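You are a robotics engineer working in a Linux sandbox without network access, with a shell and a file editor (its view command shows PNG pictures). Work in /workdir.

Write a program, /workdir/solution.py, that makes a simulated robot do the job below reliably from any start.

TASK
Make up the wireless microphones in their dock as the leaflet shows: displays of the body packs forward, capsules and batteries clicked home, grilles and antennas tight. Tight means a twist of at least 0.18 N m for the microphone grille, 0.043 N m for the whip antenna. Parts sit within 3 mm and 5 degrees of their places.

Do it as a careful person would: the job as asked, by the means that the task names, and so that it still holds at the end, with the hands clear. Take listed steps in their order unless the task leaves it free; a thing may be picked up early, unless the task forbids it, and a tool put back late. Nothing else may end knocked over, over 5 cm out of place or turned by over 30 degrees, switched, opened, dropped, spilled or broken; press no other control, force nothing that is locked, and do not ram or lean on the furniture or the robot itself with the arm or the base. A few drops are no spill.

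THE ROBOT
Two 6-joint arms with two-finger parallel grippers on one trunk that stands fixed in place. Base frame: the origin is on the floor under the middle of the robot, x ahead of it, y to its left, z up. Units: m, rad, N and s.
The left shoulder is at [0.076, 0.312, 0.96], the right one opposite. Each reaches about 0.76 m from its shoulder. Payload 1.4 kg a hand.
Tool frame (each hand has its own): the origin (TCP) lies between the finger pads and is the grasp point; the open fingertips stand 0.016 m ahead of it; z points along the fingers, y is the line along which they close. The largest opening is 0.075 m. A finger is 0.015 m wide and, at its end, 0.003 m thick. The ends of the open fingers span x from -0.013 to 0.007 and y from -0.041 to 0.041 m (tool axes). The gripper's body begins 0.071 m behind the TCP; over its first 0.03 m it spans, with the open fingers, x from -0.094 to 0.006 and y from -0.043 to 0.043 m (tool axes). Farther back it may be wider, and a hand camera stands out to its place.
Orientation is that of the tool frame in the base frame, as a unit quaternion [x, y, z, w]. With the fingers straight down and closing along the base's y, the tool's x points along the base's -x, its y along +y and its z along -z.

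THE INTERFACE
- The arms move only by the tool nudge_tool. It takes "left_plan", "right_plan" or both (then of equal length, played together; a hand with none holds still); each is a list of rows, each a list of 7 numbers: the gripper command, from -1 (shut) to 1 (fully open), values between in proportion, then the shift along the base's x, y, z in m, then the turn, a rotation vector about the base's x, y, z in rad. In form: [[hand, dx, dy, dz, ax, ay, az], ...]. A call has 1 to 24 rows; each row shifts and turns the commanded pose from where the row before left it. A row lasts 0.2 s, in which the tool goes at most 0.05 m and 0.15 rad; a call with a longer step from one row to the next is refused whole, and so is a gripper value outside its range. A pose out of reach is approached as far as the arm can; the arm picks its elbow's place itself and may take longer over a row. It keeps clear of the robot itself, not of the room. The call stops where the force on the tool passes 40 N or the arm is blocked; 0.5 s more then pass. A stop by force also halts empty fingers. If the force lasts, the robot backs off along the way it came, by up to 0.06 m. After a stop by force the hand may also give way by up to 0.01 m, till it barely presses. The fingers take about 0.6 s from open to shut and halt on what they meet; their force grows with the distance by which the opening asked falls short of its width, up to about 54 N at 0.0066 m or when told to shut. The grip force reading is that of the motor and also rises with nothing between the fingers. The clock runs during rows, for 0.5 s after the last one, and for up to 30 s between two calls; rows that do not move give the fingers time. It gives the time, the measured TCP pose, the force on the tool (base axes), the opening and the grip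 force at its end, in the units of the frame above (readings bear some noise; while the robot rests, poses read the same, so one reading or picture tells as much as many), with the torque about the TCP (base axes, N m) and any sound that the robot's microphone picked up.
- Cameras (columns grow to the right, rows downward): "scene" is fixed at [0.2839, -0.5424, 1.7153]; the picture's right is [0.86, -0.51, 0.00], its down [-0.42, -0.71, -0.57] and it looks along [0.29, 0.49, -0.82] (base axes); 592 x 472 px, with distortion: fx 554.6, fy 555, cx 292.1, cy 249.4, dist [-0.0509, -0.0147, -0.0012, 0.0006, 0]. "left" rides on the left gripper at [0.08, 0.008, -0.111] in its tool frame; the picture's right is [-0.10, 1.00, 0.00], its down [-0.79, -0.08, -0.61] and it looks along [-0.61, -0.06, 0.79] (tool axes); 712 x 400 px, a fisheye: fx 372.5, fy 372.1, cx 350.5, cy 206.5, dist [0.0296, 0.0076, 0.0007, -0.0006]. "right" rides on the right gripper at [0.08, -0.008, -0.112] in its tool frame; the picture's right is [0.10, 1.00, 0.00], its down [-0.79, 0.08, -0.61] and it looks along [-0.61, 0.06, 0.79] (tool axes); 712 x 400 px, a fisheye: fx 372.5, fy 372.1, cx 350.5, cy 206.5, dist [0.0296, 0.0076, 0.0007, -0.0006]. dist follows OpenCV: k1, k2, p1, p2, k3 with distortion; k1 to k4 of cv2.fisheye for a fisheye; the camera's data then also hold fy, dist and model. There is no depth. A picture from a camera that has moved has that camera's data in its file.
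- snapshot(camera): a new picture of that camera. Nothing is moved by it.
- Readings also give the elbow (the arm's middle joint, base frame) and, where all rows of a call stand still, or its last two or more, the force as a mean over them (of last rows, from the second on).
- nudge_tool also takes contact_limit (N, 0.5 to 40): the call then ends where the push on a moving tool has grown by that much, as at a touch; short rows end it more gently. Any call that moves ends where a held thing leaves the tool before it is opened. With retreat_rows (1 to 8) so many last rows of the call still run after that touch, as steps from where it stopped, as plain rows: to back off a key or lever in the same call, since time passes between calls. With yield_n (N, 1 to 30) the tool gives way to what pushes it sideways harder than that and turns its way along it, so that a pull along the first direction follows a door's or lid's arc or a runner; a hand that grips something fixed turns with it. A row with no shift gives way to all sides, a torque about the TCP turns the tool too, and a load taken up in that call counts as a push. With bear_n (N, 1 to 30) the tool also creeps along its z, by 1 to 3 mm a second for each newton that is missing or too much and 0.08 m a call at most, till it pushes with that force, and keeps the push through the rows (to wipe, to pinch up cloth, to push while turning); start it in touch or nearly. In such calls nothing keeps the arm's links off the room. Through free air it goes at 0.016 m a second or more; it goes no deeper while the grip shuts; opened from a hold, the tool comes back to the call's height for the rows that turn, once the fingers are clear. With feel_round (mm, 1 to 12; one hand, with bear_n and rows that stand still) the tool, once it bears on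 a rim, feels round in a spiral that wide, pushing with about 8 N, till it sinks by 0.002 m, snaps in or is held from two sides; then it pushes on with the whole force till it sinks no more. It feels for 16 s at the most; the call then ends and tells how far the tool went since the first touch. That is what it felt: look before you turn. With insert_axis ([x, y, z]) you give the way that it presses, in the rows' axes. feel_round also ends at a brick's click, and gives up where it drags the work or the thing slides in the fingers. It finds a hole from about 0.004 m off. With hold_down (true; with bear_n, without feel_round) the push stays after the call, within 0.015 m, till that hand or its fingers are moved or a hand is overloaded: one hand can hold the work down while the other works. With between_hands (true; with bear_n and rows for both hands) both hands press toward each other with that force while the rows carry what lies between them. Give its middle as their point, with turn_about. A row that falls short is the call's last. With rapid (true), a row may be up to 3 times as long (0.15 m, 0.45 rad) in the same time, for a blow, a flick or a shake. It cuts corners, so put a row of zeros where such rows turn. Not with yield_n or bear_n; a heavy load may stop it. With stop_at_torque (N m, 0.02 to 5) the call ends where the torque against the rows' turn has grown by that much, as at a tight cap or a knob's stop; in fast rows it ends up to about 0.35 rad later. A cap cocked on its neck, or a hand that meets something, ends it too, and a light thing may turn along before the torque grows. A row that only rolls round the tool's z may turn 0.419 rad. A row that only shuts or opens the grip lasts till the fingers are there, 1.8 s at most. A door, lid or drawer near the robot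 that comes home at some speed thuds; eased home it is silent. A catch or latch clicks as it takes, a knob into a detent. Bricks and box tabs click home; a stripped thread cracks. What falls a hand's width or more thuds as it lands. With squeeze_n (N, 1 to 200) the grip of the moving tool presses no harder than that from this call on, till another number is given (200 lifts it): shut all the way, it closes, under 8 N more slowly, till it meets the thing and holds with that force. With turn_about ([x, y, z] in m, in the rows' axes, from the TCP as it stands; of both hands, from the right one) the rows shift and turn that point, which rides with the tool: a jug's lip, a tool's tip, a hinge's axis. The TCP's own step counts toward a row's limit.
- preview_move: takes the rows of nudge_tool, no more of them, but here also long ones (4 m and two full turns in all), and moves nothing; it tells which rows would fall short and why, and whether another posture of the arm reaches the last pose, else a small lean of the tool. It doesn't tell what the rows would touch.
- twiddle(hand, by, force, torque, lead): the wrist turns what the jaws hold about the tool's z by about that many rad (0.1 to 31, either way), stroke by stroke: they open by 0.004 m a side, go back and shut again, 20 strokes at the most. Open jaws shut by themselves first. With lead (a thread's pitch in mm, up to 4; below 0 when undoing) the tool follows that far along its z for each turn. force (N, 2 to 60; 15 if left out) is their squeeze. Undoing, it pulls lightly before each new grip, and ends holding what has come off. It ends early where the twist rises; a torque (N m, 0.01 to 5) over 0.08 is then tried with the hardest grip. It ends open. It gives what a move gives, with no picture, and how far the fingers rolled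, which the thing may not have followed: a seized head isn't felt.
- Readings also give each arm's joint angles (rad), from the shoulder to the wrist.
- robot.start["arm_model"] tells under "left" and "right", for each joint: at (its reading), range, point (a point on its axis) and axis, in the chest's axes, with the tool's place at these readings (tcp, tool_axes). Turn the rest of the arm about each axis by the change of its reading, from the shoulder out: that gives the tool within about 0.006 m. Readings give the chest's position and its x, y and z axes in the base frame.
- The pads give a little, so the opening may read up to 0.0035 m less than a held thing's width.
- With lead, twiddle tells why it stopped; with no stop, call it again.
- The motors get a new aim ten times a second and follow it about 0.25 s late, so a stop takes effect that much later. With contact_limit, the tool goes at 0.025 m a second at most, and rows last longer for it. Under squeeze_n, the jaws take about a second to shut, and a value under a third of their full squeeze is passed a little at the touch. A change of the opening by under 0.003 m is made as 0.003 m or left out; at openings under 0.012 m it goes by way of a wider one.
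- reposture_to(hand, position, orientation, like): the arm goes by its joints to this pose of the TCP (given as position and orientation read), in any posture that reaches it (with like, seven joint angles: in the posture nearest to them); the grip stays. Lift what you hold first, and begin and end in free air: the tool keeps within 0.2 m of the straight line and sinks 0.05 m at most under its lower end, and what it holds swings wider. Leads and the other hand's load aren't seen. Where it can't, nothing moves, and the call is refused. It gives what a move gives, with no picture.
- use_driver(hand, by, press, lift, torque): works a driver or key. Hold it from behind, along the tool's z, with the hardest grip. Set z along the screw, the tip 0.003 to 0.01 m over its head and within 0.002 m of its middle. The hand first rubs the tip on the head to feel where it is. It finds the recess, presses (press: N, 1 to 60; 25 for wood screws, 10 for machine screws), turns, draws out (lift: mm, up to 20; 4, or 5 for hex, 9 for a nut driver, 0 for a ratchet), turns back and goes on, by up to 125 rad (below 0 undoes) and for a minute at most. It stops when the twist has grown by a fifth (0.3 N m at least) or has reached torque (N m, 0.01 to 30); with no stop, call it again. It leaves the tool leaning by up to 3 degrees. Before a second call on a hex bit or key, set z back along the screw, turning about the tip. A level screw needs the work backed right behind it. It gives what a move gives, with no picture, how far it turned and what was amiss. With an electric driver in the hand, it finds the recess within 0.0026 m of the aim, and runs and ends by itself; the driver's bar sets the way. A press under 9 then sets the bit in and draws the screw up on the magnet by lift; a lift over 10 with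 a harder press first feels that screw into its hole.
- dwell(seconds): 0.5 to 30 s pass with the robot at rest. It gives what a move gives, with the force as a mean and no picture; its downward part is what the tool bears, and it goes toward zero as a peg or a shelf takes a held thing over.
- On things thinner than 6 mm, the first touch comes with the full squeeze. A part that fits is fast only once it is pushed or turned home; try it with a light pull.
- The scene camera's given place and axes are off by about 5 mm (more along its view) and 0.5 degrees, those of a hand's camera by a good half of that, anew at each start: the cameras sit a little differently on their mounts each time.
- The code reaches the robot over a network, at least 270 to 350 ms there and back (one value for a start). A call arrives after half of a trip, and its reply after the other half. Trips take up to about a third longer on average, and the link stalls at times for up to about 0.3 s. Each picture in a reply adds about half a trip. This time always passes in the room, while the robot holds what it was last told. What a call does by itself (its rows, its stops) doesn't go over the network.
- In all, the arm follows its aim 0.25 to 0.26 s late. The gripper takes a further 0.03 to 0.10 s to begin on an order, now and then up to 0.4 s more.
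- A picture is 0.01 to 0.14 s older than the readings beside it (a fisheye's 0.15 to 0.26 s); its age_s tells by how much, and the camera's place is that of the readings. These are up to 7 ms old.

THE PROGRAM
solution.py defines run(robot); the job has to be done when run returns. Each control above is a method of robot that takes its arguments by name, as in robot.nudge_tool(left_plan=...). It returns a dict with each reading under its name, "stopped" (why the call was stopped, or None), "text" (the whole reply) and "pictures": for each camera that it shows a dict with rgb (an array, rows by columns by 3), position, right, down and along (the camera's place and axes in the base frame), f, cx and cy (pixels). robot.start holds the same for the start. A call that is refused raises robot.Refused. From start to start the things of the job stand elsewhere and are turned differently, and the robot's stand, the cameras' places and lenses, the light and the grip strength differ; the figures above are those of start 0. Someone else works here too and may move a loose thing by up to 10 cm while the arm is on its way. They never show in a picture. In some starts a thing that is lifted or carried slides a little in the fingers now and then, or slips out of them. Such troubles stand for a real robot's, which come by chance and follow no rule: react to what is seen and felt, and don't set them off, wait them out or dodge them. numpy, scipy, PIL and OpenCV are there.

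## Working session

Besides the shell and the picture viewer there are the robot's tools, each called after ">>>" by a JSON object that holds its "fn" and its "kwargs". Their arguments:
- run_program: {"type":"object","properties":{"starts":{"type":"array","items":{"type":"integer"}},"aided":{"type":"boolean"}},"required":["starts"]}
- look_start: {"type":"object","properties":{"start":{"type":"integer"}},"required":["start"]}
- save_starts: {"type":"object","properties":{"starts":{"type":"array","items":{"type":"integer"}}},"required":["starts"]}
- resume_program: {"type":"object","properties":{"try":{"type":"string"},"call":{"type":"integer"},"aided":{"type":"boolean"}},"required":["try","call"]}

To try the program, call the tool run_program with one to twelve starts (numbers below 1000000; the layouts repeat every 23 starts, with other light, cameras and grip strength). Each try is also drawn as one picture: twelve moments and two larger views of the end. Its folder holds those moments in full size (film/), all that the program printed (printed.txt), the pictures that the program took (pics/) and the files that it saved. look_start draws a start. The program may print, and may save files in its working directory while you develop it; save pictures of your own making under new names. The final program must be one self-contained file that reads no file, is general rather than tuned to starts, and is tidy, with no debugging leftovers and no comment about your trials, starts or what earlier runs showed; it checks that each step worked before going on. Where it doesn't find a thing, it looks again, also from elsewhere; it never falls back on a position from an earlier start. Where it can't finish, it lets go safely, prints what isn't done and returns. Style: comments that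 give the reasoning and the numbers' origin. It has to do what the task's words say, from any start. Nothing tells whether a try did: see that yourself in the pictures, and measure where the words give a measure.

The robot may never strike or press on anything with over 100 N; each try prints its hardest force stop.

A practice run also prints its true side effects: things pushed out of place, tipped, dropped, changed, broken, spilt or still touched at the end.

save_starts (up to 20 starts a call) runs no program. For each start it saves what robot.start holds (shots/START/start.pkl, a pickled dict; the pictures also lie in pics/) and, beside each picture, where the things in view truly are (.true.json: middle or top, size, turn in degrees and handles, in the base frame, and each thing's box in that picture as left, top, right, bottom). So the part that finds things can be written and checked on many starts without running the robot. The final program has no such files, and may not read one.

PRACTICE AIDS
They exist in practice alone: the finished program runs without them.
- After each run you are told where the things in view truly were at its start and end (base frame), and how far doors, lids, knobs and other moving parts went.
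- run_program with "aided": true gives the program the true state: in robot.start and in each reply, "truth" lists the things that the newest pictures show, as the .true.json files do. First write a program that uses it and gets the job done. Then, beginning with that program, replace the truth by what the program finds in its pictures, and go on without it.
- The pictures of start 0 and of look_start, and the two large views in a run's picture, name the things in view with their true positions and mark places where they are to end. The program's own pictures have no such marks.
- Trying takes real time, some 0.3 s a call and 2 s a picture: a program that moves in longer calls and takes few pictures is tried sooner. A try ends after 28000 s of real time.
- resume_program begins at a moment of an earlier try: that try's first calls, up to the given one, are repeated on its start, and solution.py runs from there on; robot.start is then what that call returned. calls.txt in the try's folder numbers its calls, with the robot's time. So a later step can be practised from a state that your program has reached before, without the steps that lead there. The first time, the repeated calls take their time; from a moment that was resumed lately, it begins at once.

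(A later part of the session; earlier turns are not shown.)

View /workdir/view/a.png

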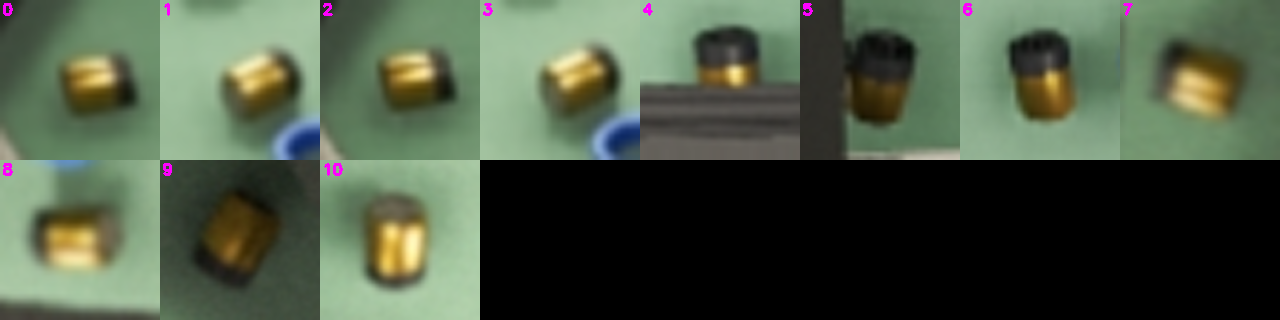

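```bash
cd /workdir && export OPENBLAS_NUM_THREADS=1 PYTHONPATH=$PYTHONPATH:dev; python3 - <<'E'
from dry import *
p='dev/cache/20.pkl'; c=list(pickle.load(open(p,'rb')))
for i,(n,T,on) in enumerate(c[4]):
    if n=='capsule' and T[0,3]<.22: c[4][i]=(n,resting(CAPSULE,lying(10),(0.184,0.094),-147*DEG),on); print('fixed')
pickle.dump(tuple(c),open(p,'wb'))
E
python3 dev/t41.py 20 6 | grep -A3 "capsule \["; sed -n 1,400p src/e_sight.py
```

```text
fixed
capsule [184.  94. 752.] ['gap']
   ('self',) left [-0.3  0.5 -0.8] [-60.  57.  89.  68.  -1.  -0.] [-10]
   ('table',) right [-0.4  0.7 -0.6] [ 49.  50. 124. -12.  52. 115.] [-29]
   ('table', 'self') right [-0.4  0.6 -0.7] [ 51.  46. 123.  -4.  44. 114.] [-13, -5]
--
capsule [184.  94. 752.] ['gap', 'skews']
   ('self',) right [-0.5  0.3 -0.8] [52. 56. 90. 44. 38. 75.] [-6]
   ('table',) right [-0.5  0.5 -0.7] [ 50.  52. 106.  22.  47.  91.] [-13]
   ('table', 'self') right [-0.7  0.4 -0.6] [  56.   52.   90.   50.   55. -103.] [-1, -7]


# ----------------------------------------------------------------------------
# What lies where, as seen
# ----------------------------------------------------------------------------
# The robot's shelf, column, mast and turntables, measured in the scene pictures.
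TRUNK = Shape('trunk', [brick((-80, 160), (-470, 470), (850, 900), HAND_COLOUR), tube(90, 0, 860, HAND_COLOUR),
                        tube(35, 900, 1500, HAND_COLOUR, at=(-20, 0))]
              + [tube(40, 900, 1000, HAND_COLOUR, at=base[:2] / MM) for base in BASE.values()])
# The leaflet is an A3 card that leans back by 28 degrees over a flat foot; its face looks along -y.
PAPER = (200, 197, 188)
LEAFLET = Shape('leaflet', [Solid([(x, y + back, z) for x in (-210, 210) for y, z in ((0, 0), (140, 263)) for back in (0, 2)],
                                  PAPER, tapered=True), brick((-210, 210), (0, 193), (0, 1), PAPER)], mottled=True)
LARGE = [LEAFLET, DOCK, HOLDER]
STOCK = LARGE + [RED_RING, BLUE_RING, BLACK_PACK, BEIGE_PACK] + 2 * [HANDLE, CAPSULE, GRILLE, ANTENNA, BATTERY]

RESTING = spread_of((1.0, 1.0, 0.05), (0.05, 0.05, 1.0))  # on the table: free only to slide and turn
REACH, CELL = 0.76, 0.01
CELLS = np.stack(np.meshgrid(np.arange(0, 1.2, CELL), np.arange(-1, 1, CELL), TABLE_Z), -1)[:, :, 0]


def reach_to(points):
    """How far points are, in plan, from the nearer arm's turntable."""
    return np.hypot(points[..., 0] - BASE['left'][0], np.abs(points[..., 1]) - BASE['left'][1])


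def steep(view, thing):
    return angle_between(view.eye - thing.middle, UP) < 68 * DEG


class Thing(Frame):
    def __init__(self, estimate, shape):
        super().__init__(estimate, None, np.eye(4), RESTING, shape)
        self.name, self.seat = shape.name, None
        self.freedom, self.pivot = RESTING, None
        self.grain = np.inf  # of the last picture in which its colours were matched; inf while its pose is in doubt
        self.fell = False
        self.slide = None  # the spread by which it may slide in a hand or a seat

    def rest_on(self, parent, local, freedom, pivot=None):
        """Set the pose, with the spread by which the thing can move there."""
        self.freedom, self.pivot = freedom, pivot
        self.put(parent, local, freedom, pivot)

    def move_to(self, T):
        self.origin = self.origin @ inverse(self.T) @ T

    def shake(self, share):
        self.loosen(share * self.freedom, self.pivot)

    def jolt(self, share):
        """A push on a part may have shifted all that it sits on."""
        self.shake(share)
        if isinstance(self.parent, Thing):
            self.parent.jolt(share)

    def rides_on(self, frame):
        return self.parent is frame or (isinstance(self.parent, Thing) and self.parent.rides_on(frame))

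    @property
    def loose(self):
        return self.parent is None or self.parent.shape is HOLDER

    @property
    def root(self):
        """The loose thing that carries this one."""
        return self if self.loose or not isinstance(self.parent, Thing) else self.parent.root

    @property
    def middle(self):
        return place(self.T, self.shape.centre)


class Sight:
    def __init__(self, robot):
        self.robot, self.estimate, self.rng = robot, Estimate(), np.random.default_rng(0)
        self.arms = [Arm(robot, side, self.estimate) for side in BASE]
        self.arms[0].partner, self.arms[1].partner = self.arms[::-1]
        self.fingers = {arm: [Frame(self.estimate, arm, np.eye(4), spread_of(0.2, 0.1), f) for f in FINGERS]
                        for arm in self.arms}
        self.scene = Frame(self.estimate, None, camera_pose(robot.start['pictures']['scene']), spread_of(6, 0.5))
        self.things, self.lost = [], [Thing(self.estimate, shape) for shape in STOCK]
        # Cells of the table that were seen with nothing on them: ever, and in the present search.
        self.bare, self.searched = np.zeros((2,) + CELLS.shape[:2], bool)

    def all(self, shape):
        return [thing for thing in self.things if thing.shape is shape]

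    def forget(self, thing):
        if thing in self.things:
            self.things.remove(thing)
            self.lost.append(thing)
        self.searched[:] = False

    def in_view(self, view, thing):
        corners = thing.shape.centre + thing.shape.size / 2 * np.array([[0, 0, 0], *np.eye(3), *-np.eye(3)])
        return view.shows(view.project(place(thing.T, corners))).any()

    def look(self, arm=None):
        """Take a picture with an arm's camera, else the scene camera, and bring all that is known up to date.

        Gives (edge length, share found) for each thing in view.
        """
        name, camera = (arm.side, arm.camera) if arm else ('scene', self.scene)
        picture = self.robot.snapshot(camera=name)['pictures'][name]
        if arm:
            arm.set_read(camera_pose(picture) @ inverse(arm.mount))  # the same reading with more digits
            for frame, sign in zip(self.fingers[arm], (-1, 1)):
                frame.put(arm, shift(0, sign * arm.width / 2, 0), spread_of((0.2, 0.6, 0.2), 0.1))
        view = self.view = View(picture, camera.T)
        canvas, things = Canvas(view), [thing for thing in self.things if self.in_view(view, thing)]
        for thing in things:
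            thing.shake(0.12)
        seen = self.align(canvas, camera, things)
        if seen is None:
            return {}
        self.chart(canvas)
        for thing in {t.root for t in things if t.root.loose}:
            length, share = np.array([seen[t] for t in things if t.root is thing]).T
            if length @ (0.4 - share) > 3:
                thing.grain = np.inf
        # Edges only polish a pose. Colours tell where a thing has gone, or which way round it lies, so they
        # are asked again when its edges fit poorly or it shows far larger than before, but not at a grazing angle.
        doubted = [t for t in things if t.loose and seen[t][0] > 5 and steep(view, t)
                   and (seen[t][1] < 0.6 or max(view.grain(t.middle), 0.008 * t.shape.radius) < 0.85 * t.grain)]
        if (doubted or self.lost) and self.bare.sum() > 100:
            seen.update(self.fit(view, camera, self.find(canvas, camera, doubted, seen)))
        return {thing: seen[thing] for thing in self.things if thing in seen}

    def align(self, canvas, camera, things):
        """Fit the estimate to a picture; gives None if that can't be used.

        Where most edges are missed, the hand may be farther from its readings than was allowed for. That is tried too.
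        """
        estimate, arm, trials = self.estimate, camera.parent, []
        x, cov = estimate.x, estimate.cov
        for doubt in (0, 1, 2) if arm else (0,):
            estimate.x, estimate.cov = x.copy(), cov.copy()
            canvas.view.T = camera.T
            if doubt:
                estimate.loosen(arm.play, doubt * spread_of(2.5, 0.8))
            usable = self.register(canvas, camera, things)
            seen = self.fit(canvas.view, camera, things + self.fingers.get(arm, [])) if usable else None
            length, share = np.array([(20, 0.7 * usable)] + [seen[t] for t in things if usable and not t.rides_on(arm or camera)]).T
            trials.append((np.average(share, weights=length) - 0.08 * bool(doubt), seen, estimate.x, estimate.cov))
            if trials[-1][0] > 0.6:
                break
        _, seen, estimate.x, estimate.cov = max(trials, key=lambda trial: trial[0])
        if len(trials) > 1: print('   align', np.array([t[0] for t in trials]) * 100, estimate.x[arm.play] * 1e3)  # DEV
        canvas.view.T = camera.T
        return seen

    def pin(self, view, camera, thing, pixel, noise):
        """Take it that a thing's middle is seen at this pixel."""
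        view.T = camera.T
        H = view.rates(thing.middle[None])[0] @ (thing.rates() - camera.rates())
        self.estimate.observe(H, H @ self.estimate.x + pixel - view.project(thing.middle), [noise] * 2)
        view.T = camera.T

    def register(self, canvas, camera, things):
        """Where the picture may be off by more than edges can bridge, first bring the things onto their colours.

        Such errors are mostly the camera's, so they shift all things together in a few ways. These are searched.
        Gives whether the picture can be used: one that shows only scraps of what is known would fit anywhere.
        """
        view, seeing = canvas.view, camera.rates()
        things = [t for t in things if not t.rides_on(camera.parent or camera) and view.shows(view.project(t.middle))]
        if not things:
            return True
        values, vectors = np.linalg.eigh(self.estimate.cov)
        twists = [(t.rates() - seeing) @ vectors * np.sqrt(np.maximum(values, 0)) for t in things]
        middles = np.array([t.middle for t in things])
        ways, sizes, modes = np.linalg.svd(np.vstack(view.rates(middles) @ twists), full_matrices=False)
        doubt = np.median(np.linalg.norm((ways * sizes).reshape(len(things), -1), axis=1))  # pixels
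        if doubt < 7:
            return True
        self.hide_robot(canvas, camera)
        dabs = [[a[0] for a in canvas.dabs(t.shape, t.T[None], 60)[:3]] + [swatches(t.shape)[3][:60]] for t in things]
        points, area, distance, tints = map(np.concatenate, zip(*dabs))
        pixels, owner = view.project(points), np.repeat(np.arange(len(things)), 60)
        shifts = view.rates(points) @ (twists @ modes[:6].T)[owner]
        area *= render(view.eye, unit(points - view.eye), [(t.shape, t.T) for t in things])[2] == owner
        # Small things pin a picture as well as large ones do.
        area /= np.sqrt(np.bincount(owner, area) + 50)[owner]
        mottled = np.array([t.shape.mottled for t in things])[owner]
        tries, best = self.rng.normal(size=(1500, shifts.shape[2])), None
        for step in (0.5, 0.3, 0.15, 0.08, 0.04):
            at, in_picture = canvas.under(pixels + np.einsum('ndk,tk->tnd', shifts, tries))
            shown = area * in_picture * (distance < canvas.depth[at])
            gains = shown * canvas.gain(at, misfit(canvas.tints[at], tints), mottled)
            order = np.argsort(0.5 * np.sum(tries ** 2, 1) - gains.sum(1))
            best, gains, shown = tries[order[0]], gains[order[0]], shown[order[0]]
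            tries = np.vstack([best, np.repeat(tries[order[:20]], 25, 0) + step * self.rng.normal(size=(500, len(best)))])
        matched = np.bincount(owner, gains) > 0.3 * np.bincount(owner, area) + 0.1
        print('   register %.0f of %.0f, %d of %d, doubt %.0f' % (gains.sum(), shown.sum(), matched.sum(), len(things), doubt))  # DEV
        if gains.sum() < max(0.4 * shown.sum(), 1.6 * doubt):
            return doubt < 14
        pixels = view.project(middles) + (ways[:, :6] * sizes[:6] @ best).reshape(-1, 2)
        for k in np.nonzero(matched)[0]:
            self.pin(view, camera, things[k], pixels[k], 3 + 0.1 * things[k].shape.radius / view.grain(middles[k]))
        return True

    def screens(self, view, frames):
        """All the other bodies that may hide these frames."""
        screens = [(t.shape, t.T) for t in self.things if t not in frames and self.in_view(view, t)] + [(TRUNK, np.eye(4))]
        for arm in self.arms:
            screens += arm.bodies()[:1] if self.fingers[arm][0] in frames else arm.bodies()
        return screens

    def fit(self, view, camera, frames):
        """Fit the estimate to the picture's edges.

        A thing that fits poorly may have been nudged or caught on a wrong edge, so it gets a second try with
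        more play. Whatever still isn't where it should be is left out, and the rest fitted again.
        """
        estimate, seen, retried = self.estimate, {}, False
        start, screens = estimate.x.copy(), self.screens(view, frames)
        while frames:
            cov, length, agreed = fit_edges(view, camera, frames, screens)
            seen.update(zip(frames, zip(length, agreed)))
            poor = [f for f in frames if isinstance(f, Thing) and seen[f][0] > 15 and seen[f][1] < 0.6]
            wrong = [f for f in frames if seen[f][0] > 0 and seen[f][1] < 0.45]
            if not wrong and (retried or not poor):
                estimate.cov = cov
                break
            estimate.x = start.copy()
            if poor and not retried:
                for thing in poor:
                    thing.shake(2.5)
            else:
                screens += [(f.shape, f.T) for f in wrong]
                frames = [f for f in frames if f not in wrong]
            retried = True
        view.T = camera.T
        return seen

    def chart(self, canvas):
        """Note the cells of the table that show its colour."""
        at, in_picture = canvas.under(canvas.view.project(CELLS))
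        green = (in_picture & (canvas.table[at] < 4)).astype(np.uint8)
        self.searched |= cv2.morphologyEx(green, cv2.MORPH_OPEN, np.ones((3, 3))) > 0
        self.bare |= self.searched

    def hide_robot(self, canvas, camera):
        if canvas.depth.min() > 0:
            for arm in self.arms:
                own = arm.camera is camera
                hand = [canvas.covered(*body)[0] for body in arm.bodies()]
                links = [canvas.within(centre, radius + 0.01) for centre, radius in zip(*arm.balls())]
                canvas.blank(np.concatenate(hand + links[11 * own:]), 8)
            canvas.blank(canvas.covered(TRUNK, np.eye(4))[0], 6)

    def guesses(self, canvas, thing, outline):
        """Likely poses of a thing, as (odds, pose, parent). One that isn't lost is sought only round its place."""
        shape, near = thing.shape, np.inf if thing in self.lost else thing.shape.radius

        def allowed(xy):
            reached = reach_to(xy) < REACH + 2 * shape.radius
            return reached & inside(outline, xy, -0.05) & (np.linalg.norm(xy - thing.middle[:2], axis=1) < near)

        # Antennas come in their holder, and only batteries come on any of their faces.
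        rests = RESTS.get(shape, [UPRIGHT]) + FALLS.get(shape, []) * (thing.fell or shape is BATTERY)
        guesses = [(1.0 if rest is rests[0] else 0.8, T, None) for rest in rests if thing.fell or shape is not ANTENNA
                   for T in canvas.search(shape, rest, allowed, self.rng)]
        for holder in self.all(HOLDER) if shape is ANTENNA else []:
            holes = holder.T @ ANTENNA_HOLES
            guesses += [(1.5, T, holder) for T in holes[allowed(holes[:, :2, 3])]]
        return guesses

    def offers(self, canvas, thing, guesses):
        """The guesses that the colours bear out, with their evidence."""
        shape, offers = thing.shape, []
        ratings = canvas.rate(shape, np.reshape([T for _, T, _ in guesses], (-1, 4, 4)))
        for (odds, T, parent), rating in zip(guesses, map(Rating._make, zip(*ratings))):
            # Much of the tall leaflet stands against the floor, where nothing can be told.
            if (rating.shown > (0.25 if shape is LEAFLET else 0.5) and rating.match > (0.45 if shape.mottled else 0.6)
                    and rating.evidence > max(0.2 * rating.size, 10)):
                offers.append((odds * rating.evidence, odds, T, parent))
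        return sorted(offers, key=lambda offer: -offer[0])

    def polish(self, canvas, thing, offers):
        """Of these offers, turned and slid, the one whose edges and colours agree best: (pose, parent) or None.

        The pose that the thing has had so far competes too, and has to be clearly beaten.
        """
        shape, screens, trials = thing.shape, self.screens(canvas.view, [thing]), []

        def attempt(odds, T, parent):
            play = spread_of(0.4, 0.7) if parent else RESTING * 4 + np.array([1, 1, 0, 0, 0, 0]) * 0.02 * shape.radius
            T, _, agreed = fit_alone(canvas.view, shape, T, play, screens)
            trials.append((odds * agreed * canvas.rate(shape, T[None]).evidence[0], odds, T, parent, agreed))

        for _, odds, T, parent in offers:
            middle = place(T, shape.centre)
            upright = shape in ROUND and T[2, 2] ** 2 > 0.9
            for angle in [0] if upright else [0, np.pi] + [k * np.pi + a for k in (0, 1) for a in (-0.4, 0.4)] * (shape not in ROUND):
                attempt(odds, shift(middle) @ rot_z(angle) @ shift(-middle) @ T, parent)
        if thing in self.things:
            attempt(1.1 * offers[0][1], thing.T, thing.parent)
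        # Long edges agree however far a thing is slid along them.
        _, odds, T, parent, _ = max(trials, key=lambda trial: trial[0])
        if shape in (DOCK, HOLDER, HANDLE):
            for step in (-0.3, -0.17, -0.08, 0.08, 0.17, 0.3):
                attempt(odds, shift(step * shape.radius * unit(T[:3, shape.size.argmax()] * [1, 1, 0])) @ T, parent)
        return next(((T, parent) for _, _, T, parent, agreed in sorted(trials, key=lambda trial: -trial[0])
                     if agreed > 0.55 and canvas.stands_free(shape, T) > 0.7), None)

    def retrace(self, arm, thing, play):
        """Seek, in the last picture, a thing that has slid in its seat or in the hand by more than edges can bridge.

        `play` is the spread of such a slide. Gives the thing's (edge length, share found) afterwards.
        """
        view, shape, parent = self.view, thing.shape, thing.parent
        about = shift(place(thing.local, shape.centre) if thing.pivot is None else thing.pivot)
        poses = np.array([parent.T @ about @ small_move(d) @ inverse(about) @ thing.local
                          for d in play * self.rng.uniform(-2, 2, (600, 6))])
        canvas, screens, trials = Canvas(view), self.screens(view, [thing]), []
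        for body in screens:
            at, depth = canvas.covered(*body)
            canvas.depth.flat[at] = depth
        evidence, pixels = canvas.rate(shape, poses, 150).evidence, view.project(place(poses, shape.skin[::10]))
        while len(trials) < 10 and evidence.max() > -np.inf:
            best = evidence.argmax()
            trials.append(fit_alone(view, shape, poses[best], spread_of(1.0, 1.0), screens))
            evidence[np.abs(pixels - pixels[best]).max((1, 2)) < 6] = -np.inf
        T, length, agreed = max(trials, key=lambda trial: trial[2] * np.sqrt(trial[1]))
        if length < 8 or agreed < 0.6:
            return length, 0.0
        thing.rest_on(parent, inverse(parent.T) @ T, thing.freedom, thing.pivot)
        thing.loosen(0.2 * play, thing.pivot)
        return self.fit(view, arm.camera, [t for t in self.things if self.in_view(view, t)] + self.fingers[arm])[thing]

    def find(self, canvas, camera, doubted, seen):
        """Look for lost and doubted things. Gives those that got a new pose.

        The thing with most evidence goes first and takes its pixels from the others.
        """
        view, outline, found = canvas.view, CELLS[self.bare][:, :2], []
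        self.hide_robot(canvas, camera)
        canvas.keep_to(outline)
        for thing in self.things:
            if thing not in doubted:
                canvas.paint(thing.shape, thing.T)
        for thing in list(doubted):
            rating = canvas.rate(thing.shape, thing.T[None])
            if rating.shown > 0.5 and (rating.bare > 0.5 or (rating.shown > 0.85 and seen[thing][1] < 0.4)):
                doubted.remove(thing)
                self.forget(thing)
            # A part of a long thing would fit as well farther along it.
            elif rating.shown < (0.85 if thing.shape is DOCK or (thing.shape in LARGE and seen[thing][1] > 0.6) else 0.5):
                doubted.remove(thing)
                canvas.paint(thing.shape, thing.T)
        for large in (True, False):
            sought = {t: self.guesses(canvas, t, outline) for t in doubted + self.lost if (t.shape in LARGE) == large}
            while sought := {t: guesses for t, guesses in sought.items() if guesses}:
                offers = {t: self.offers(canvas, t, guesses) for t, guesses in sought.items()}
                thing = max(offers, key=lambda t: offers[t][0][0] if offers[t] else 0)
                if not offers[thing]:
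                    break
                best = [offer for offer in offers[thing][:3] if offer[0] > 0.7 * offers[thing][0][0]]
                result = self.polish(canvas, thing, best)
                if result is None:
                    sought[thing] = [guess for guess in sought[thing] if not any(guess[1] is offer[2] for offer in best)]
                    continue
                if not (thing in doubted and seen[thing][1] > 0.6
                        and same_pose(thing.shape, result[0], thing.T, MM + 2 * view.grain(thing.middle))):
                    self.settle(view, camera, thing, *result)
                    found.append(thing)
                whole = thing.shape not in LARGE or canvas.rate(thing.shape, thing.T[None]).shown > 0.85
                thing.grain = view.grain(thing.middle) if whole and steep(view, thing) else np.inf
                canvas.paint(thing.shape, thing.T)
                del sought[thing]
        return found

    def settle(self, view, camera, thing, T, parent):
        if thing in self.lost:
            self.lost.remove(thing)
            self.things.append(thing)
        if parent:
            thing.rest_on(parent, inverse(parent.T) @ T, spread_of(0.4, 0.7), np.zeros(3))
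        else:
            thing.rest_on(None, T, RESTING)
            thing.loosen(spread_of((200, 200, 0), (0, 0, 3)))
            self.pin(view, camera, thing, view.project(thing.middle), 1.5)
```

```bash
cd /workdir && python3 - <<'E'
s=open('dev/x17.py').read()
s=s.replace("shift(.15, rng","shift(.09, rng").replace("rng.uniform(-38, 47)","rng.uniform(-45, 20)").replace("np.arange(0, .15, .01)","np.arange(0, .22, .01)").replace("clear[0] > 11","clear[0] > 20").replace("< 150","< 80")
s=s.replace("        S = shift(s[clear[0]]","        if (TRUNK.distance(p[lo + 1, :-4]) - th[:-4]).argmin() < len(th) - 17: continue\n        S = shift(s[clear[0]]")
open('dev/x17.py','w').write(s)
E
dev/build.sh dev/x17.py
```

```text
(no output)
```

>>> {"fn": "run_program", "kwargs": {"starts": [20], "aided": true}}

```text
start 20: the program ran to its end; ended at 115 s after 255 calls; force stops 0; side effects: none; picture: runs/049_start20/film.png
truly, at the start (base frame, m): charging dock middle [0.581, 0.122, 0.765], turned -58.0 degrees; microphone handle middle [0.392, 0.238, 0.758], turned -35.0 degrees; red channel ring middle [0.316, -0.004, 0.748], turned -78.0 degrees; microphone handle middle [0.284, 0.257, 0.758], turned -41.0 degrees; blue channel ring middle [0.331, 0.084, 0.748], turned 136.0 degrees; black body pack middle [0.39, 0.1, 0.786], turned -46.0 degrees; beige body pack middle [0.386, -0.058, 0.786], turned 72.0 degrees; microphone capsule middle [0.185, 0.094, 0.752], turned -147.0 degrees; microphone grille middle [0.625, -0.144, 0.77], turned 108.0 degrees; microphone capsule middle [0.295, 0.118, 0.752], turned -123.0 degrees; microphone grille middle [0.433, 0.007, 0.77], turned 132.0 degrees; whip antenna middle [0.484, -0.137, 0.788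], turned -40.0 degrees; slim battery middle [0.736, -0.276, 0.749], turned 46.0 degrees; whip antenna middle [0.515, -0.163, 0.788], turned -40.0 degrees; slim battery middle [0.651, -0.237, 0.749], turned 133.0 degrees; parts holder middle [0.531, -0.177, 0.75], turned -40.0 degrees
truly, at the end (base frame, m): charging dock middle [0.581, 0.122, 0.765], turned -58.0 degrees; microphone handle middle [0.392, 0.238, 0.758], turned -35.0 degrees; red channel ring middle [0.316, -0.004, 0.748], turned -78.0 degrees; microphone handle middle [0.284, 0.257, 0.758], turned -41.0 degrees; blue channel ring middle [0.331, 0.084, 0.748], turned 136.0 degrees; black body pack middle [0.39, 0.1, 0.786], turned -46.0 degrees; beige body pack middle [0.386, -0.058, 0.786], turned 72.0 degrees; microphone capsule middle [0.185, 0.094, 0.752], turned -147.0 degrees; microphone grille middle [0.625, -0.144, 0.77], turned 108.0 degrees; microphone capsule middle [0.295, 0.118, 0.752], turned -123.0 degrees; microphone grille middle [0.433, 0.007, 0.77], turned 132.0 degrees; whip antenna middle [0.484, -0.137, 0.788], turned -40.0 degrees; slim battery middle [0.736, -0.276, 0.749], turned 46.0 degrees; whip antenna middle [0.515, -0.163, 0.788], turned -40.0 degrees; slim battery middle [0.651, -0.237, 0.749], turned 133.0 degrees
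249
```

```bash
cd /workdir && export OPENBLAS_NUM_THREADS=1 PYTHONPATH=$PYTHONPATH:dev; dev/build.sh dev/full.py; sed -i "s#(('runs/044_start0/pv.pkl',.05),('runs/048_start20/pv.pkl',.04))#(('runs/049_start20/pv.pkl',.04),)#" dev/t42.py; cat >> dev/t42.py <<'E'
  for k in range(-1,18):
    m=R[:,1]==k
    if m.sum()>2: print('part',k,m.sum(),np.percentile(R[m,0],[0,10,50,90,100])*1e3)
E
python3 dev/t42.py
```

```text
runs/049_start20/pv.pkl 242 [-12.5  -4.4   3.2   7.7  11.6  13.8  16.2  18.3]
18.0 -1 [167.  87. 828.] [ 33  48  46  44  36  27  24  41  62  34  30 126]
18.0 -1 [162. 101. 827.] [110  90  99 109  30  28  25  38  53  36  45  96]
16.0 6 [212. 179. 897.] [ 77  69  74  80  21  19  16  45  73  28  38 186]
16.0 -1 [ 169. -184.  831.] [100  83  91  99  28  25  22  33  45  34  44  78]
16.0 -1 [169. -77. 831.] [ 91  79  85  92  26  23  19  39  60  34  45 143]
15.0 -1 [168.  98. 831.] [ 98  82  90  97  26  24  20  42  64  34  44 153]
15.0 6 [211.  66. 899.] [ 85  73  80  86  22  19  15  35  54  29  41 138]
15.0 -1 [176. 142. 838.] [70 67 71 75 23 22 19 30 42 32 42 78]
15.0 6 [211.  13. 853.] [ 35  46  45  45  29  18  15  31  52  24  19 119]
15.0 -1 [167. 218. 832.] [ 33  48  46  45  32  24  23  47  72  35  34 185]
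14.0 -1 [ 169. -106.  833.] [ 83  75  80  86  26  24  22  45  68  35  46 162]
14.0 6 [210. 148. 893.] [ 74  66  72  77  20  17  14  39  65  25  35 175]
part -1 114 [-8.1 -2.3  4.2 12.5 18.3]
part 0 5 [-3.8 -1.4  2.5  6.8  6.9]
part 6 100 [-11.1  -4.6   2.5  10.7  16.4]
part 10 11 [-8.1 -5.  -1.6  6.6 10.6]
part 16 5 [-11.2  -8.5  -4.5  -0.2   1.8]
```

```bash
cd /workdir && export OPENBLAS_NUM_THREADS=1 PYTHONPATH=$PYTHONPATH:dev; python3 - <<'E'
from ed import *
edit('src/e_world.py',("The robot also keeps clear of itself by its own readings: by 5 mm between the arms, and from the trunk\n        by 8 mm with the hand and up to 25 mm with the thick links.","The robot also keeps clear of itself by its own readings: previews show 5 mm between the arms and 12 mm from the trunk."),
("            thick, more = thick + as_read * (0.005 + arm.reserve), as_read * np.minimum(0.6 * thick, 0.02)\n            theirs = arm.partner.frames(partner[0], as_read)\n","            thick, theirs = thick + as_read * (0.005 + arm.reserve), arm.partner.frames(partner[0], as_read)\n"),
("(thick + more)[:-4], [(TRUNK","thick[:-4] + as_read * 0.007, [(TRUNK"))
E
dev/build.sh dev/full.py;  (timeout 200 python3 -u dev/dry.py -v -s3 15 > /tmp/d15.txt 2>&1 &) ; timeout 200 python3 -u dev/dry.py -v -s5 20 > /tmp/d20.txt 2>&1; sleep 20; for f in 15 20; do grep -v "weight\|strokes" /tmp/d$f.txt | sed 's/\(inf \)\{3,\}/inf.. /g' | uniq | head -40 | cut -c1-200; echo; done
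```

```text
== CH1 red ring  t=0
  legs [('left', 50, 2, 1.0, 1.3)]
== CH2 blue ring  t=47
  drag dock 26 0.04 [inf.. inf]
  drag dock 26 0.07 [1.5 1.5 1.5 1.5 1.5 inf.. 1.5 1.5 1.5 1.5 1.5 1.5 1.5 1.8]
  drag right tilt 0 roll -43 [ 352.8 -226.5  773.1] [70.  0.  0.] [ 57.4  13.    0.   -0.   -0.  161.1] -
HIT dock -3 at 2/3 in go<drag<<genexpr><make_way
   dragged [-0.4  1.5 -0.1 -0.   0.6  4.2]
   now [-0.  0. -0. -0.  0.  0.] -
  legs [('right', -30, 2, 1.5, 1.7)]
== CH1 capsule  t=139
  legs [('left', 55, 8, 2.4, 1.4)]
== CH2 capsule  t=216
  legs [('right', -127, 2, 1.1, 2.2), ('right', 80, 2, 1.6, 1.8)]
  legs [('right', 80, 2, 0.4, 1.8)]
== CH1 grille  t=323
  legs [('right', -37, 1, 0.6, 1.8), ('right', 50, 0, 1.6, 1.0)]
  legs [('right', 50, 0, 0.4, 1.0)]
== CH2 grille  t=659
  legs [('right', 30, 0, 0.5, 1.0)]
== CH3 black pack  t=951
  legs [('right', -15, 9, 0.5, 1.7), ('right', 30, 10, 1.8, 1.4)]
  legs [('right', 30, 10, 0.6, 1.4)]
== CH4 beige pack  t=1038
  legs [('right', 0, 10, 1.0, 1.4)]
== CH3 antenna  t=1098
  legs [('left', 55, 5, 0.5, 0.9)]
== CH4 antenna  t=1379
  legs [('right', 0, 5, 0.5, 1.1)]
== CH3 battery  t=1675
  legs [('right', -75, 5, 1.1, 3.1)]
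   press with left tilt 50 cost 1.0
== CH4 battery  t=1783
  legs [('right', -75, 11, 1.1, 3.1)]
   press with right tilt 20 cost 1.1
L15 cpu 194 t 1954 looks 198: 

== CH1 capsule  t=0
  legs [('left', 90, 2, 0.3, 2.2)]
== CH2 capsule  t=72
  drag capsule 7 0.08 []
  drag capsule 7 0.14 []
  drag capsule 7 0.2 []
  drag capsule 7 0.26 []
  drag capsule 7 0.08 []
  drag capsule 7 0.14 []
  drag capsule 7 0.08 []
  drag capsule 7 0.14 []
  drag capsule 7 0.08 []
  drag capsule 7 0.14 []
  drag capsule 7 0.08 []
  drag capsule 7 0.14 []
  drag capsule 7 0.08 []
  drag capsule 7 0.14 []
  drag capsule 7 0.08 []
  drag capsule 7 0.14 []
  drag capsule 7 0.08 []
  drag capsule 7 0.14 []
  drag capsule 7 0.08 []
  drag capsule 7 0.14 []
  drag capsule 7 0.08 []
  drag capsule 7 0.14 []
  drag capsule 7 0.08 []
  drag capsule 7 0.14 []
  drag capsule 7 0.08 []
  drag capsule 7 0.14 []
  drag capsule 7 0.08 []
  drag capsule 7 0.14 []
  drag capsule 7 0.08 []
  drag capsule 7 0.14 []
  drag capsule 7 0.08 []
  drag capsule 7 0.14 []
  drag capsule 7 0.08 []
  drag capsule 7 0.14 []
  drag capsule 7 0.08 []
  drag capsule 7 0.14 []
  drag capsule 7 0.08 []
```

```bash
cd /workdir && export OPENBLAS_NUM_THREADS=1 PYTHONPATH=$PYTHONPATH:dev; python3 dev/t41.py 20 6 | grep -A3 "capsule \["; cat > /tmp/a.py <<'E'
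from dry import *
stub(); job,w=surveyed(20); a=w.arms[0]
print(a.base.T[:3,3], w.estimate.x[a.offset])
q=np.array([[-60,57,89,68,-1,0]])*DEG
for rd in (0,1):
    p,th=w.skin(a,a.frames(q,rd),.034); r=TRUNK.distance(p[0,:-4])-th[:-4]; print(rd,r.min(),r.argmin()-len(th)+21,p[0,r.argmin()],a.frames(q,rd)[-1][0,:3,3])
E
python3 /tmp/a.py
```

```text
capsule [184.  94. 752.] ['gap']
   ('self',) right [-0.3  0.5 -0.8] [ 53.  42. 122.   4.  36. 114.] [-9]
   ('table',) right [-0.4  0.6 -0.7] [ 51.  46. 123.  -4.  44. 114.] [-13]
   ('self', 'black pack') left [-0.5 -0.3 -0.8] [-30.  39. 129.  29. -32. -55.] [-19, -11]
--
capsule [184.  94. 752.] ['gap', 'skews']
   () right [-0.5  0.3 -0.8] [52. 56. 90. 44. 38. 75.] []
   ('self',) left [-0.5  0.4 -0.8] [-55.  56.  91.  67.  -7.  -8.] [-4]
   ('black pack',) right [-0.6  0.1 -0.8] [54. 64. 72. 63. 35. 60.] [-12]
[0.1 0.3 1. ] [ 0.  0.  0.  0. -0. -0.]
0 0.01730358304590557 0 [0.2 0.1 0.9] [0.2 0.1 0.8]
1 0.009888726795443562 -68 [0.2 0.  0.8] [0.2 0.1 0.8]
```

```bash
cd /workdir && pkill -f dev/dry.py; export OPENBLAS_NUM_THREADS=1 PYTHONPATH=$PYTHONPATH:dev; python3 - <<'E'
from ed import *
edit('src/e_world.py',("The robot also keeps clear of itself by its own readings: previews show 5 mm between the arms and 12 mm from the trunk.","The robot also keeps clear of itself by its own readings; previews show it to want about 5 mm."),
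("thick[:-4] + as_read * 0.007, [(TRUNK","thick[:-4], [(TRUNK"))
edit('src/d_arm.py',("""                self.lose_aim()
                raise Trouble('the %s arm was stopped""","""                self.lose_aim()
                self.reserve += 5 * MM * (not reply['stopped'])
                raise Trouble('the %s arm was stopped"""),
("if len(rows) > 3 else ''","if len(rows) > 3 else ''"))
E
dev/build.sh dev/full.py;  (timeout 250 python3 -u dev/dry.py -v -s9 4 > /tmp/d4.txt 2>&1 &) ; timeout 250 python3 -u dev/dry.py -v -s5 20 > /tmp/d20.txt 2>&1; sleep 60; for f in 4 20; do grep -v "weight\|strokes" /tmp/d$f.txt | sed 's/\(inf \)\{3,\}/inf.. /g' | uniq | head -40 | cut -c1-200; echo; done
```

```text
== CH3 black pack  t=0
  drag dock 14 0.04 [inf.. inf]
  drag dock 14 0.07 [inf.. inf]
  drag dock 14 0.1 [inf.. inf]
  drag dock 14 0.14 [inf.. 3.7 inf 2.3 inf 2.1 2.  2.2 1.4 1.5 1.8 1.9 4.2 2.2 inf 1.9 inf 1.9 inf inf]
  drag left tilt 30 roll -15 [590.5 305.4 773.2] [-140.    0.    0.] [-138.4   -2.7    0.     0.    -0.    99.4] -
HIT dock -4 at 1/2 in go<drag<bring_within_reach<take_up
   dragged [ 0.  -1.7 -0.2 -0.6  0.8 -2.8]
   now [ 0.  0.  0. -0. -0.  0.] -
  legs [('right', 0, 10, 0.5, 1.8), ('left', -37, 0, 2.4, 1.7)]
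  legs [('left', -37, 0, 1.2, 1.7)]
== CH4 beige pack  t=165
  legs [('left', 35, 6, 1.1, 2.1)]
== CH3 antenna  t=240
  legs [('left', 35, 5, 0.7, 1.3)]
== CH4 antenna  t=530
  legs [('left', 50, 5, 0.5, 1.3)]
== CH3 battery  t=822
  legs [('left', -60, 2, 2.0, 3.6)]
   press with left tilt -15 cost 1.5
== CH4 battery  t=932
  relocate battery {} 1.7175068699409772
  relocate battery {} 1.678805387208012
  relocate battery {} 1.6785730322986456
  relocate battery {} 1.6790473478698325
CH4 battery: no grasp brings it to its place
== CH4 battery  t=1047
  relocate battery {} 1.6788042742103837

== CH1 capsule  t=0
  legs [('left', 80, 2, 0.4, 1.8)]
== CH2 capsule  t=71
  relocate capsule {'gap': 0.026000000000000002, 'skews': array([-0.8, -0.5, -0.3,  0.3,  0.5,  0.8])} 2.3802449277004496
  legs [('left', -75, 2, 1.5, 4.0)]
== CH1 grille  t=188
  legs [('left', 30, 0, 0.4, 1.0)]
== CH2 grille  t=481
  legs [('right', 40, 0, 0.4, 1.6), ('left', 40, 0, 1.6, 1.0)]
  legs [('left', 40, 0, 0.4, 1.0)]
== CH3 black pack  t=805
  legs [('right', 70, 2, 0.9, 2.0)]
== CH4 beige pack  t=869
  legs [('right', 10, 8, 0.5, 1.7), ('right', 65, 2, 2.4, 1.3)]
  legs [('right', 65, 2, 1.2, 1.3)]
== CH3 antenna  t=965
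  legs [('right', 55, 5, 0.5, 1.1)]
== CH4 antenna  t=1299
  legs [('right', 55, 5, 0.4, 1.1)]
== CH3 battery  t=1652
  legs [('right', 45, 16, 0.9, 1.8), ('right', 80, 11, 2.8, 2.1)]
  legs [('right', 80, 11, 1.6, 2.1)]
   press with left tilt 55 cost 1.3
== CH4 battery  t=1777
  relocate battery {'gap': 0.026000000000000002, 'skews': array([-0.8, -0.5, -0.3,  0.3,  0.5,  0.8])} 4.0356433208365665
  legs [('right', -150, 19, 0.7, 1.8), ('right', 90, 11, 1.7, 2.2)]
  legs [('right', 90, 11, 0.5, 2.2)]
   press with left tilt 50 cost 1.2
L20 cpu 86 t 1986 looks 173: 
```

```bash
cd /workdir && pkill -f dev/dry.py; export OPENBLAS_NUM_THREADS=1 PYTHONPATH=$PYTHONPATH:dev; cat > /tmp/a.py <<'E'
from dry import *
stub(); job,w=surveyed(4); S.w=w
d=job.dock.part; h=place(d.T,np.array([30,10,0])*MM); d.move_to(trailed(d,h,np.array([-.14,0,0]))[-1])
for seat in job.seats[1:14]: seat_it(w,seat,job.loose(seat)[0])
seat=job.seats[14]; t=job.loose(seat)[0]; n=len(TILTS)
for st in seat.stations(t):
    b=st.check().best()
    for a in range(2):
        for f in range(b.shape[1]//n):
            c=b[a,f*n:(f+1)*n]
            if c.min()<NO: print(a,f,st.grasps.width[f*n]*1e3,(TILTS[c<NO]/DEG).round(),c[c<NO])
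    print()
E
python3 /tmp/a.py; cat src/h_fitting.py
```

```text
0 4 36.00000000000001 [-30. -37.] [4.2 4.1]
0 5 36.00000000000001 [-30. -37.] [4.1 4.1]
0 10 36.00000000000001 [-30. -37.] [4.2 4.1]
0 11 36.00000000000001 [-30. -37.] [4.1 4.1]
0 12 14.0 [10.] [3.]
0 13 14.0 [10.] [3.]



# ----------------------------------------------------------------------------
# Fitting parts: setting them in, pressing them home, screwing them tight
# ----------------------------------------------------------------------------
HOVER = 6 * MM
# Where to aim, try by try, when a part lands on the rim of its seat: twice at the middle, then round it.
HOPS = [(0, 0)] * 2 + [(radius * MM * np.cos(a), radius * MM * np.sin(a))
                       for radius, first in ((1.1, 0), (2.0, 30)) for a in (first + np.array([0, 120, 240, 60, 180, 300])) * DEG]


class Fitter(Hands):
    def landing(self, arm, mouth):
        """Turns of turntable, shoulder and elbow that bring the held thing's foot to a point, and how far off
        it would land, sideways and outward, if the shoulder turned alone."""
        foot = arm.load.T[:3, 3]
        J = arm.jacobian_at(foot)[:, :3]
        turns = np.linalg.solve(J, mouth - foot)
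        across = J - np.outer(J[:, 1], J[2] / J[2, 1])
        return turns, (np.linalg.norm(across, axis=0) * np.abs(turns))[[0, 2]]

    def line_up(self, arm, mouth, within):
        """Trim single joints till the shoulder alone would set the held thing's foot on a point.

        Each joint that moves adds its own stick and slip, so the last millimetres are left to just one.
        """
        for _ in range(10):
            turns, miss = self.landing(arm, mouth)
            if miss.max() < within:
                return True
            foot = arm.load.T[:3, 3]
            rise, change = arm.jacobian_at(foot)[2], np.zeros(6)
            change[[0, 2]] = turns[[0, 2]] * (miss > within)
            height = foot[2] - mouth[2] + rise @ change
            if not 3 * MM < height < 10 * MM:
                change[1] = (HOVER - height) / rise[1]
            arm.trim(change)
        return False

    def relax(self, arm):
        """Stop pushing, and stay."""
        arm.follow([arm.q], free=False)
        arm.allow_for_strain()

    def watch(self, arm, eyes, seat):
        """Look at the held thing and its seat with each of these arms' cameras."""
        shares = []
        for eye in eyes:
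            self.sees(eye, arm.load)
            length, share = self.seen.get(seat.base, (0, 0))
            shares += [share] * int(length > 8)
        if max(shares, default=1) < 0.45:
            seat.base.root.grain = np.inf
            raise Trouble('the %s is not where it was thought to be' % seat.base.name)

    def hover(self, arm, eyes, seat, spin, hop):
        """Line the held thing up over its seat, till new pictures ask for no more than a trifle."""
        thing, fit, askew = arm.load, seat.fit, True
        for _ in range(4):
            if askew:
                arm.go(self.tool_for(arm, seat.at(fit.entry + HOVER) @ spin), 0.3, 2 * MM, thing.local[:3, 3])
            self.watch(arm, eyes, seat)
            mouth = place(seat.at(fit.entry - MM), (*hop, 0))
            was = self.landing(arm, mouth)[1].max()
            askew = np.abs(gap(thing.T, seat.at(0) @ spin)[3:]).max() > 1.5 * DEG or was > 10 * MM
            if not askew and self.line_up(arm, mouth, fit.aim) and was < 4 * fit.aim:
                break

    def lowest_stop(self, arm, seat, spin):
        """How far the hand can follow the thing into its seat, the way that it lies in the fingers now."""
        q = arm.joints(self.tool_for(arm, seat.at(seat.fit.stops) @ spin))
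        clear = (joint_room(q) > 0) & (self.world.room(arm, q, arm.width, low=True) > -MM)
        if not clear.any():
            raise Trouble('the %s has turned in the hand' % arm.load.name)
        return seat.fit.stops[clear.argmax()]

    def insert(self, arm, seat, spin):
        """Set the held thing into its seat, so far that it can be let go."""
        thing, fit = arm.load, seat.fit
        deep = fit.entry - fit.landing > 0.01

        def tool(height):
            return self.tool_for(arm, seat.at(height) @ spin)

        self.carry_to(arm, seat.at(fit.entry + 0.02) @ spin)
        mouth = place(seat.at(fit.entry), [(0, 0, 0), (0, 0, 0.008)])
        eyes = self.call_witness(arm, mouth, tool(fit.entry), tool(self.lowest_stop(arm, seat, spin)))
        self.watch(arm, eyes, seat)
        for hop in HOPS:
            self.lowest_stop(arm, seat, spin)
            self.hover(arm, eyes, seat, spin, hop)
            print('   hop', np.array(hop) * 1e3, 'lined up', gap(thing.T, seat.at(fit.entry) @ spin) * 1e3, tr(self.world, thing))  # DEV
            bottom = self.lowest_stop(arm, seat, spin)
            for _ in range(3):
                turns = self.landing(arm, seat.at(fit.entry - 0.005)[:3, 3])[0]
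                arm.trim(np.eye(6)[1] * turns[1])
                if seat.miss(thing)[1] < fit.entry - 0.003:
                    break
            print('   set in', gap(thing.T, seat.at(fit.entry) @ spin) * 1e3, tr(self.world, thing))  # DEV
            # A part that slips off under a push sends the hand diving, so only one in a deep seat gets pushed.
            if bottom < seat.miss(thing)[1] < fit.entry - 2.5 * MM:
                self.creep(arm, tool, bottom, 3 * deep)
            if seat.miss(thing)[1] < fit.release:
                self.relax(arm)
                thing.shake(1)
                seat.base.jolt(1)
                self.watch(arm, eyes, seat)
                aside, height, _ = seat.miss(thing)
                print('   seen', gap(thing.T, seat.at(fit.landing) @ spin) * 1e3, tr(self.world, thing, seat.base))  # DEV
                # That a part has gone down a deep seat says more than pictures of a strained hand do.
                if aside < (7 if deep else 2.5) * MM and height < fit.release:
                    return
            if seat.miss(thing)[1] < fit.entry - 0.01 and not self.creep(arm, tool, fit.entry, 3):
                raise Trouble('the %s is stuck' % seat.name)
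            self.withdraw(arm, shift(0, 0, fit.entry + HOVER - seat.miss(thing)[1]) @ arm.T)
            arm.allow_for_strain()
            seat.base.shake(1)
            self.check_load(arm)
        raise Trouble('the %s did not go in' % seat.name)

    def leave_in(self, arm, seat, spin, height):
        """Let go of a part that comes to rest in its seat at about that height; it may also stick or slide on."""
        thing = arm.load
        thing.seat, thing.slide = seat, spread_of((0, 0, max(seat.miss(thing)[1] / MM, 4) / 2), 0)
        thing.rest_on(seat.base, seat.home @ shift(0, 0, height) @ spin, seat.fit.play, seat.home[:3, 3])
        thing.loosen(0.3 * thing.slide)
        seat.base.jolt(0.7)
        self.let_go(arm, seat.fit.station['gap'])
        self.confirm(arm, thing)

    def press(self, arm, tool, point):
        """Bear straight down with a point of the tool from the pose `tool`, ever harder, till a click is heard."""
        top = place(tool, point)

        def height():
            return place(arm.T, point)[2]

        def bear(forces, z):
            T = shift(0, 0, z - top[2]) @ tool
            arm.follow([arm.joints(T)] * len(forces), speed=0.25, free=False, rest=2,
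                       push=[(-force * UP, place(T, point)) for force in forces])

        force, most = 0.0, min(28, hardest_push(arm.side, arm.q, point))
        for _ in range(30):
            was = height()
            bear([force], was - 4 * MM)
            print('   press %.1f' % force, (place(arm.T, point) - top) * 1e3, arm.force, arm.heard)  # DEV
            slid = np.linalg.norm((place(arm.T, point) - top)[:2]) > 9 * MM
            stalled = was - height() < 1.5 * MM
            if self.clicked(arm) or slid or (stalled and force == most):
                break
            force = min(force + 2 * stalled, most)
        bear(np.linspace(force, 0, 4)[1:], height() + 0.3 * MM * force)
        arm.allow_for_strain()
        return self.clicked(arm)

    def clicked(self, arm):
        return 'snap' in arm.heard or 'click' in arm.heard

    def press_with_fingertips(self, seat):
        world, thing = self.world, seat.part
        station = Station(world, thing, seat.at(0), seat.miss(thing)[1] + 0.02, 0, PRESSES[thing.shape], pushing=True).check()
        if station.cost.min() == NO:
            raise Trouble('no hand can press the %s' % seat.name)
        a, v, g = np.unravel_index(station.cost.argmin(), station.cost.shape)
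        arm, above = world.arms[a], inverse(station.T) @ station.poses[v] @ station.grasps.T[g]
        print('   press with', arm.side, 'tilt %.0f' % (TILTS[g % len(TILTS)] / DEG), 'cost %.1f' % station.cost.min())  # DEV
        self.park(arm.partner)
        arm.shut(10)

        def tool(lift):
            # When the catch gives, the tips slip back toward the arm, so they start beyond the middle.
            T = seat.at(seat.miss(thing)[1] + lift) @ above
            return shift(2.5 * MM * unit(T[:3, 2] * [1, 1, 0])) @ T

        self.travel(arm, arm.joints(tool(0.015) @ shift(0, 0, -0.03)))
        self.expect(arm, thing)
        top = place(thing.T, [(0, 0, thing.shape.size[2])])
        for eye in self.call_witness(arm, top, tool(0.003), tool(-seat.miss(thing)[1]))[:-1]:
            world.look(eye)
        arm.go(tool(0.003), within=1.5 * MM, point=FINGER_EDGE)
        for eye in world.arms:
            world.look(eye)
        arm.go(tool(0.002), within=1 * MM, point=FINGER_EDGE)
        arm.heard = ''
        clicked = self.press(arm, tool(-PRESS_HOVER), FINGER_EDGE)
        sunk = place(inverse(seat.at(thing.shape.size[2])) @ arm.T, FINGER_EDGE)[2]
        thing.origin = shift(0, 0, (0 if clicked else max(sunk, 0)) - seat.miss(thing)[1]) @ thing.origin
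        thing.loosen(spread_of((0, 0, 2), 0))
        thing.jolt(1)
        arm.go(shift(0, 0, 0.012) @ arm.T)
        self.back_off(arm)
        arm.allow_for_strain()
        arm.open_to(0.05)
        self.confirm(arm, thing)
        return clicked


class Strokes:
    """A hand that stands round an upright part and turns it clockwise, a swing at a time. It may lean on it `along` a direction."""
    LEAN, GIVE = 4 * DEG, 18 * MM  # how far a microphone gives way in its socket, and the hand at most

    def __init__(self, hands, thing, along):
        self.middle, self.give = thing.middle, np.r_[self.GIVE * along, self.LEAN * np.cross(UP, along)]
        swings = [widest_swing(hands.world, arm, thing, self.leant(1)) for arm in hands.world.arms]
        a = np.argmin([swing[0] for swing in swings])
        if swings[a][0] == NO:
            raise Trouble('no hand can turn the %s' % thing.name)
        arm, (_, g, self.low, self.high, self.door) = hands.world.arms[a], swings[a]
        self.hands, self.arm, self.thing, self.heading = hands, arm, thing, self.door
        self.grasp, self.width = TURNING[thing.shape].T[g], TURNING[thing.shape].width[g]
        print('   strokes', arm.side, 'tilt %.0f' % (TILTS[g % len(TILTS)] / DEG), 'cost %.1f' % swings[a][0], np.array(swings[a][2:]) / DEG)  # DEV
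        hands.park(arm.partner)
        hands.approach(arm, thing, rot_z(self.door) @ self.grasp, self.width, SWING_GAP)
        # A look from each end of the swing teaches the estimate this arm's errors there.
        for end in (self.low, self.high):
            self.axis = thing.T
            self.swing_to(end)
            hands.expect(arm, thing)
        self.axis, self.give[:3] = thing.T, 0.008 * along
        self.middle = place(self.axis, (0, 0, self.grasp[2, 3]))
        # The friction of shoulder and elbow swamps the twist, except where the swing hardly moves them.
        headings = np.linspace(self.low, max(self.low, self.high - 35 * DEG), 14)
        q = arm.joints(self.axis @ rot_z(headings + np.array([[-DEG], [DEG]])) @ self.grasp)
        self.gauge = headings[np.abs(q[1] - q[0])[:, 1:3].sum(1).argmin()]

    def leant(self, share):
        """How the part has given way under this share of the force on it."""
        return shift(self.middle) @ small_move(share * self.give) @ shift(-self.middle)

    def swing_to(self, heading, share=0, **options):
        headings = np.linspace(self.heading, heading, int(abs(heading - self.heading) / (6 * DEG)) + 2)[1:]
        self.heading = heading
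        self.arm.follow(self.arm.joints(self.leant(share) @ self.axis @ rot_z(headings) @ self.grasp), **options)

    def bear(self, force, shares):
        """Take up these shares of a force in turn, going along with the part as it gives way."""
        T = self.axis @ rot_z(self.heading) @ self.grasp
        self.arm.follow([self.arm.joints(self.leant(share) @ T) for share in shares], free=False,
                        push=[(share * force, place(self.leant(share), self.middle)) for share in shares])

    def lean_on(self, force):
        """Take up a force and read off how far the hand goes along. Gives the options for swinging under it."""
        self.bear(force, (0.3, 0.6, 1))
        aside = self.give[:3] + (self.arm.T - self.arm.tool(self.arm.goal))[:3, 3] * [1, 1, 0]
        self.give[:3] = unit(aside) * min(np.linalg.norm(aside), self.GIVE)
        return {'share': 1, 'push': (force, self.middle + self.give[:3])}

    def stroke(self, squeeze, gauged=True, force=None):
        """Gives the twist that the arm reads on the way. The squeeze limits it: the pads slip first.

        With a `force`, the hand leans on the part meanwhile.
        """
        arm, twist = self.arm, None
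        self.swing_to(self.high)
        self.hands.grip(arm, self.thing, self.width, squeeze)
        leaning_on = {} if force is None else self.lean_on(force)
        if gauged:
            self.swing_to(self.gauge, speed=0.8, free=False, rest=2, **leaning_on)
            twist = (arm.torque + np.cross(arm.T[:3, 3] - place(arm.T @ inverse(self.grasp), (0, 0, self.grasp[2, 3])), arm.force))[2]
        if self.heading > self.low:
            self.swing_to(self.low, speed=0.8, free=False, rest=1, **leaning_on)
        print('   stroke sq %.0f' % squeeze, force, 'twist %.2f end %.2f' % (twist or 0, arm.torque[2]), 'give', self.give[:2] * 1e3, 'miss', gap(arm.T, arm.tool(arm.goal)) * 1e3, tr(self.hands.world, self.thing, self.thing.parent, self.thing.parent.parent))  # DEV
        if leaning_on:
            self.bear(force, (0.6, 0.3, 0))
        arm.open_to(self.width + SWING_GAP)
        self.thing.seat.turned += self.high - self.low
        return twist

    def leave(self):
        self.swing_to(self.door)
        self.hands.back_off(self.arm)
```

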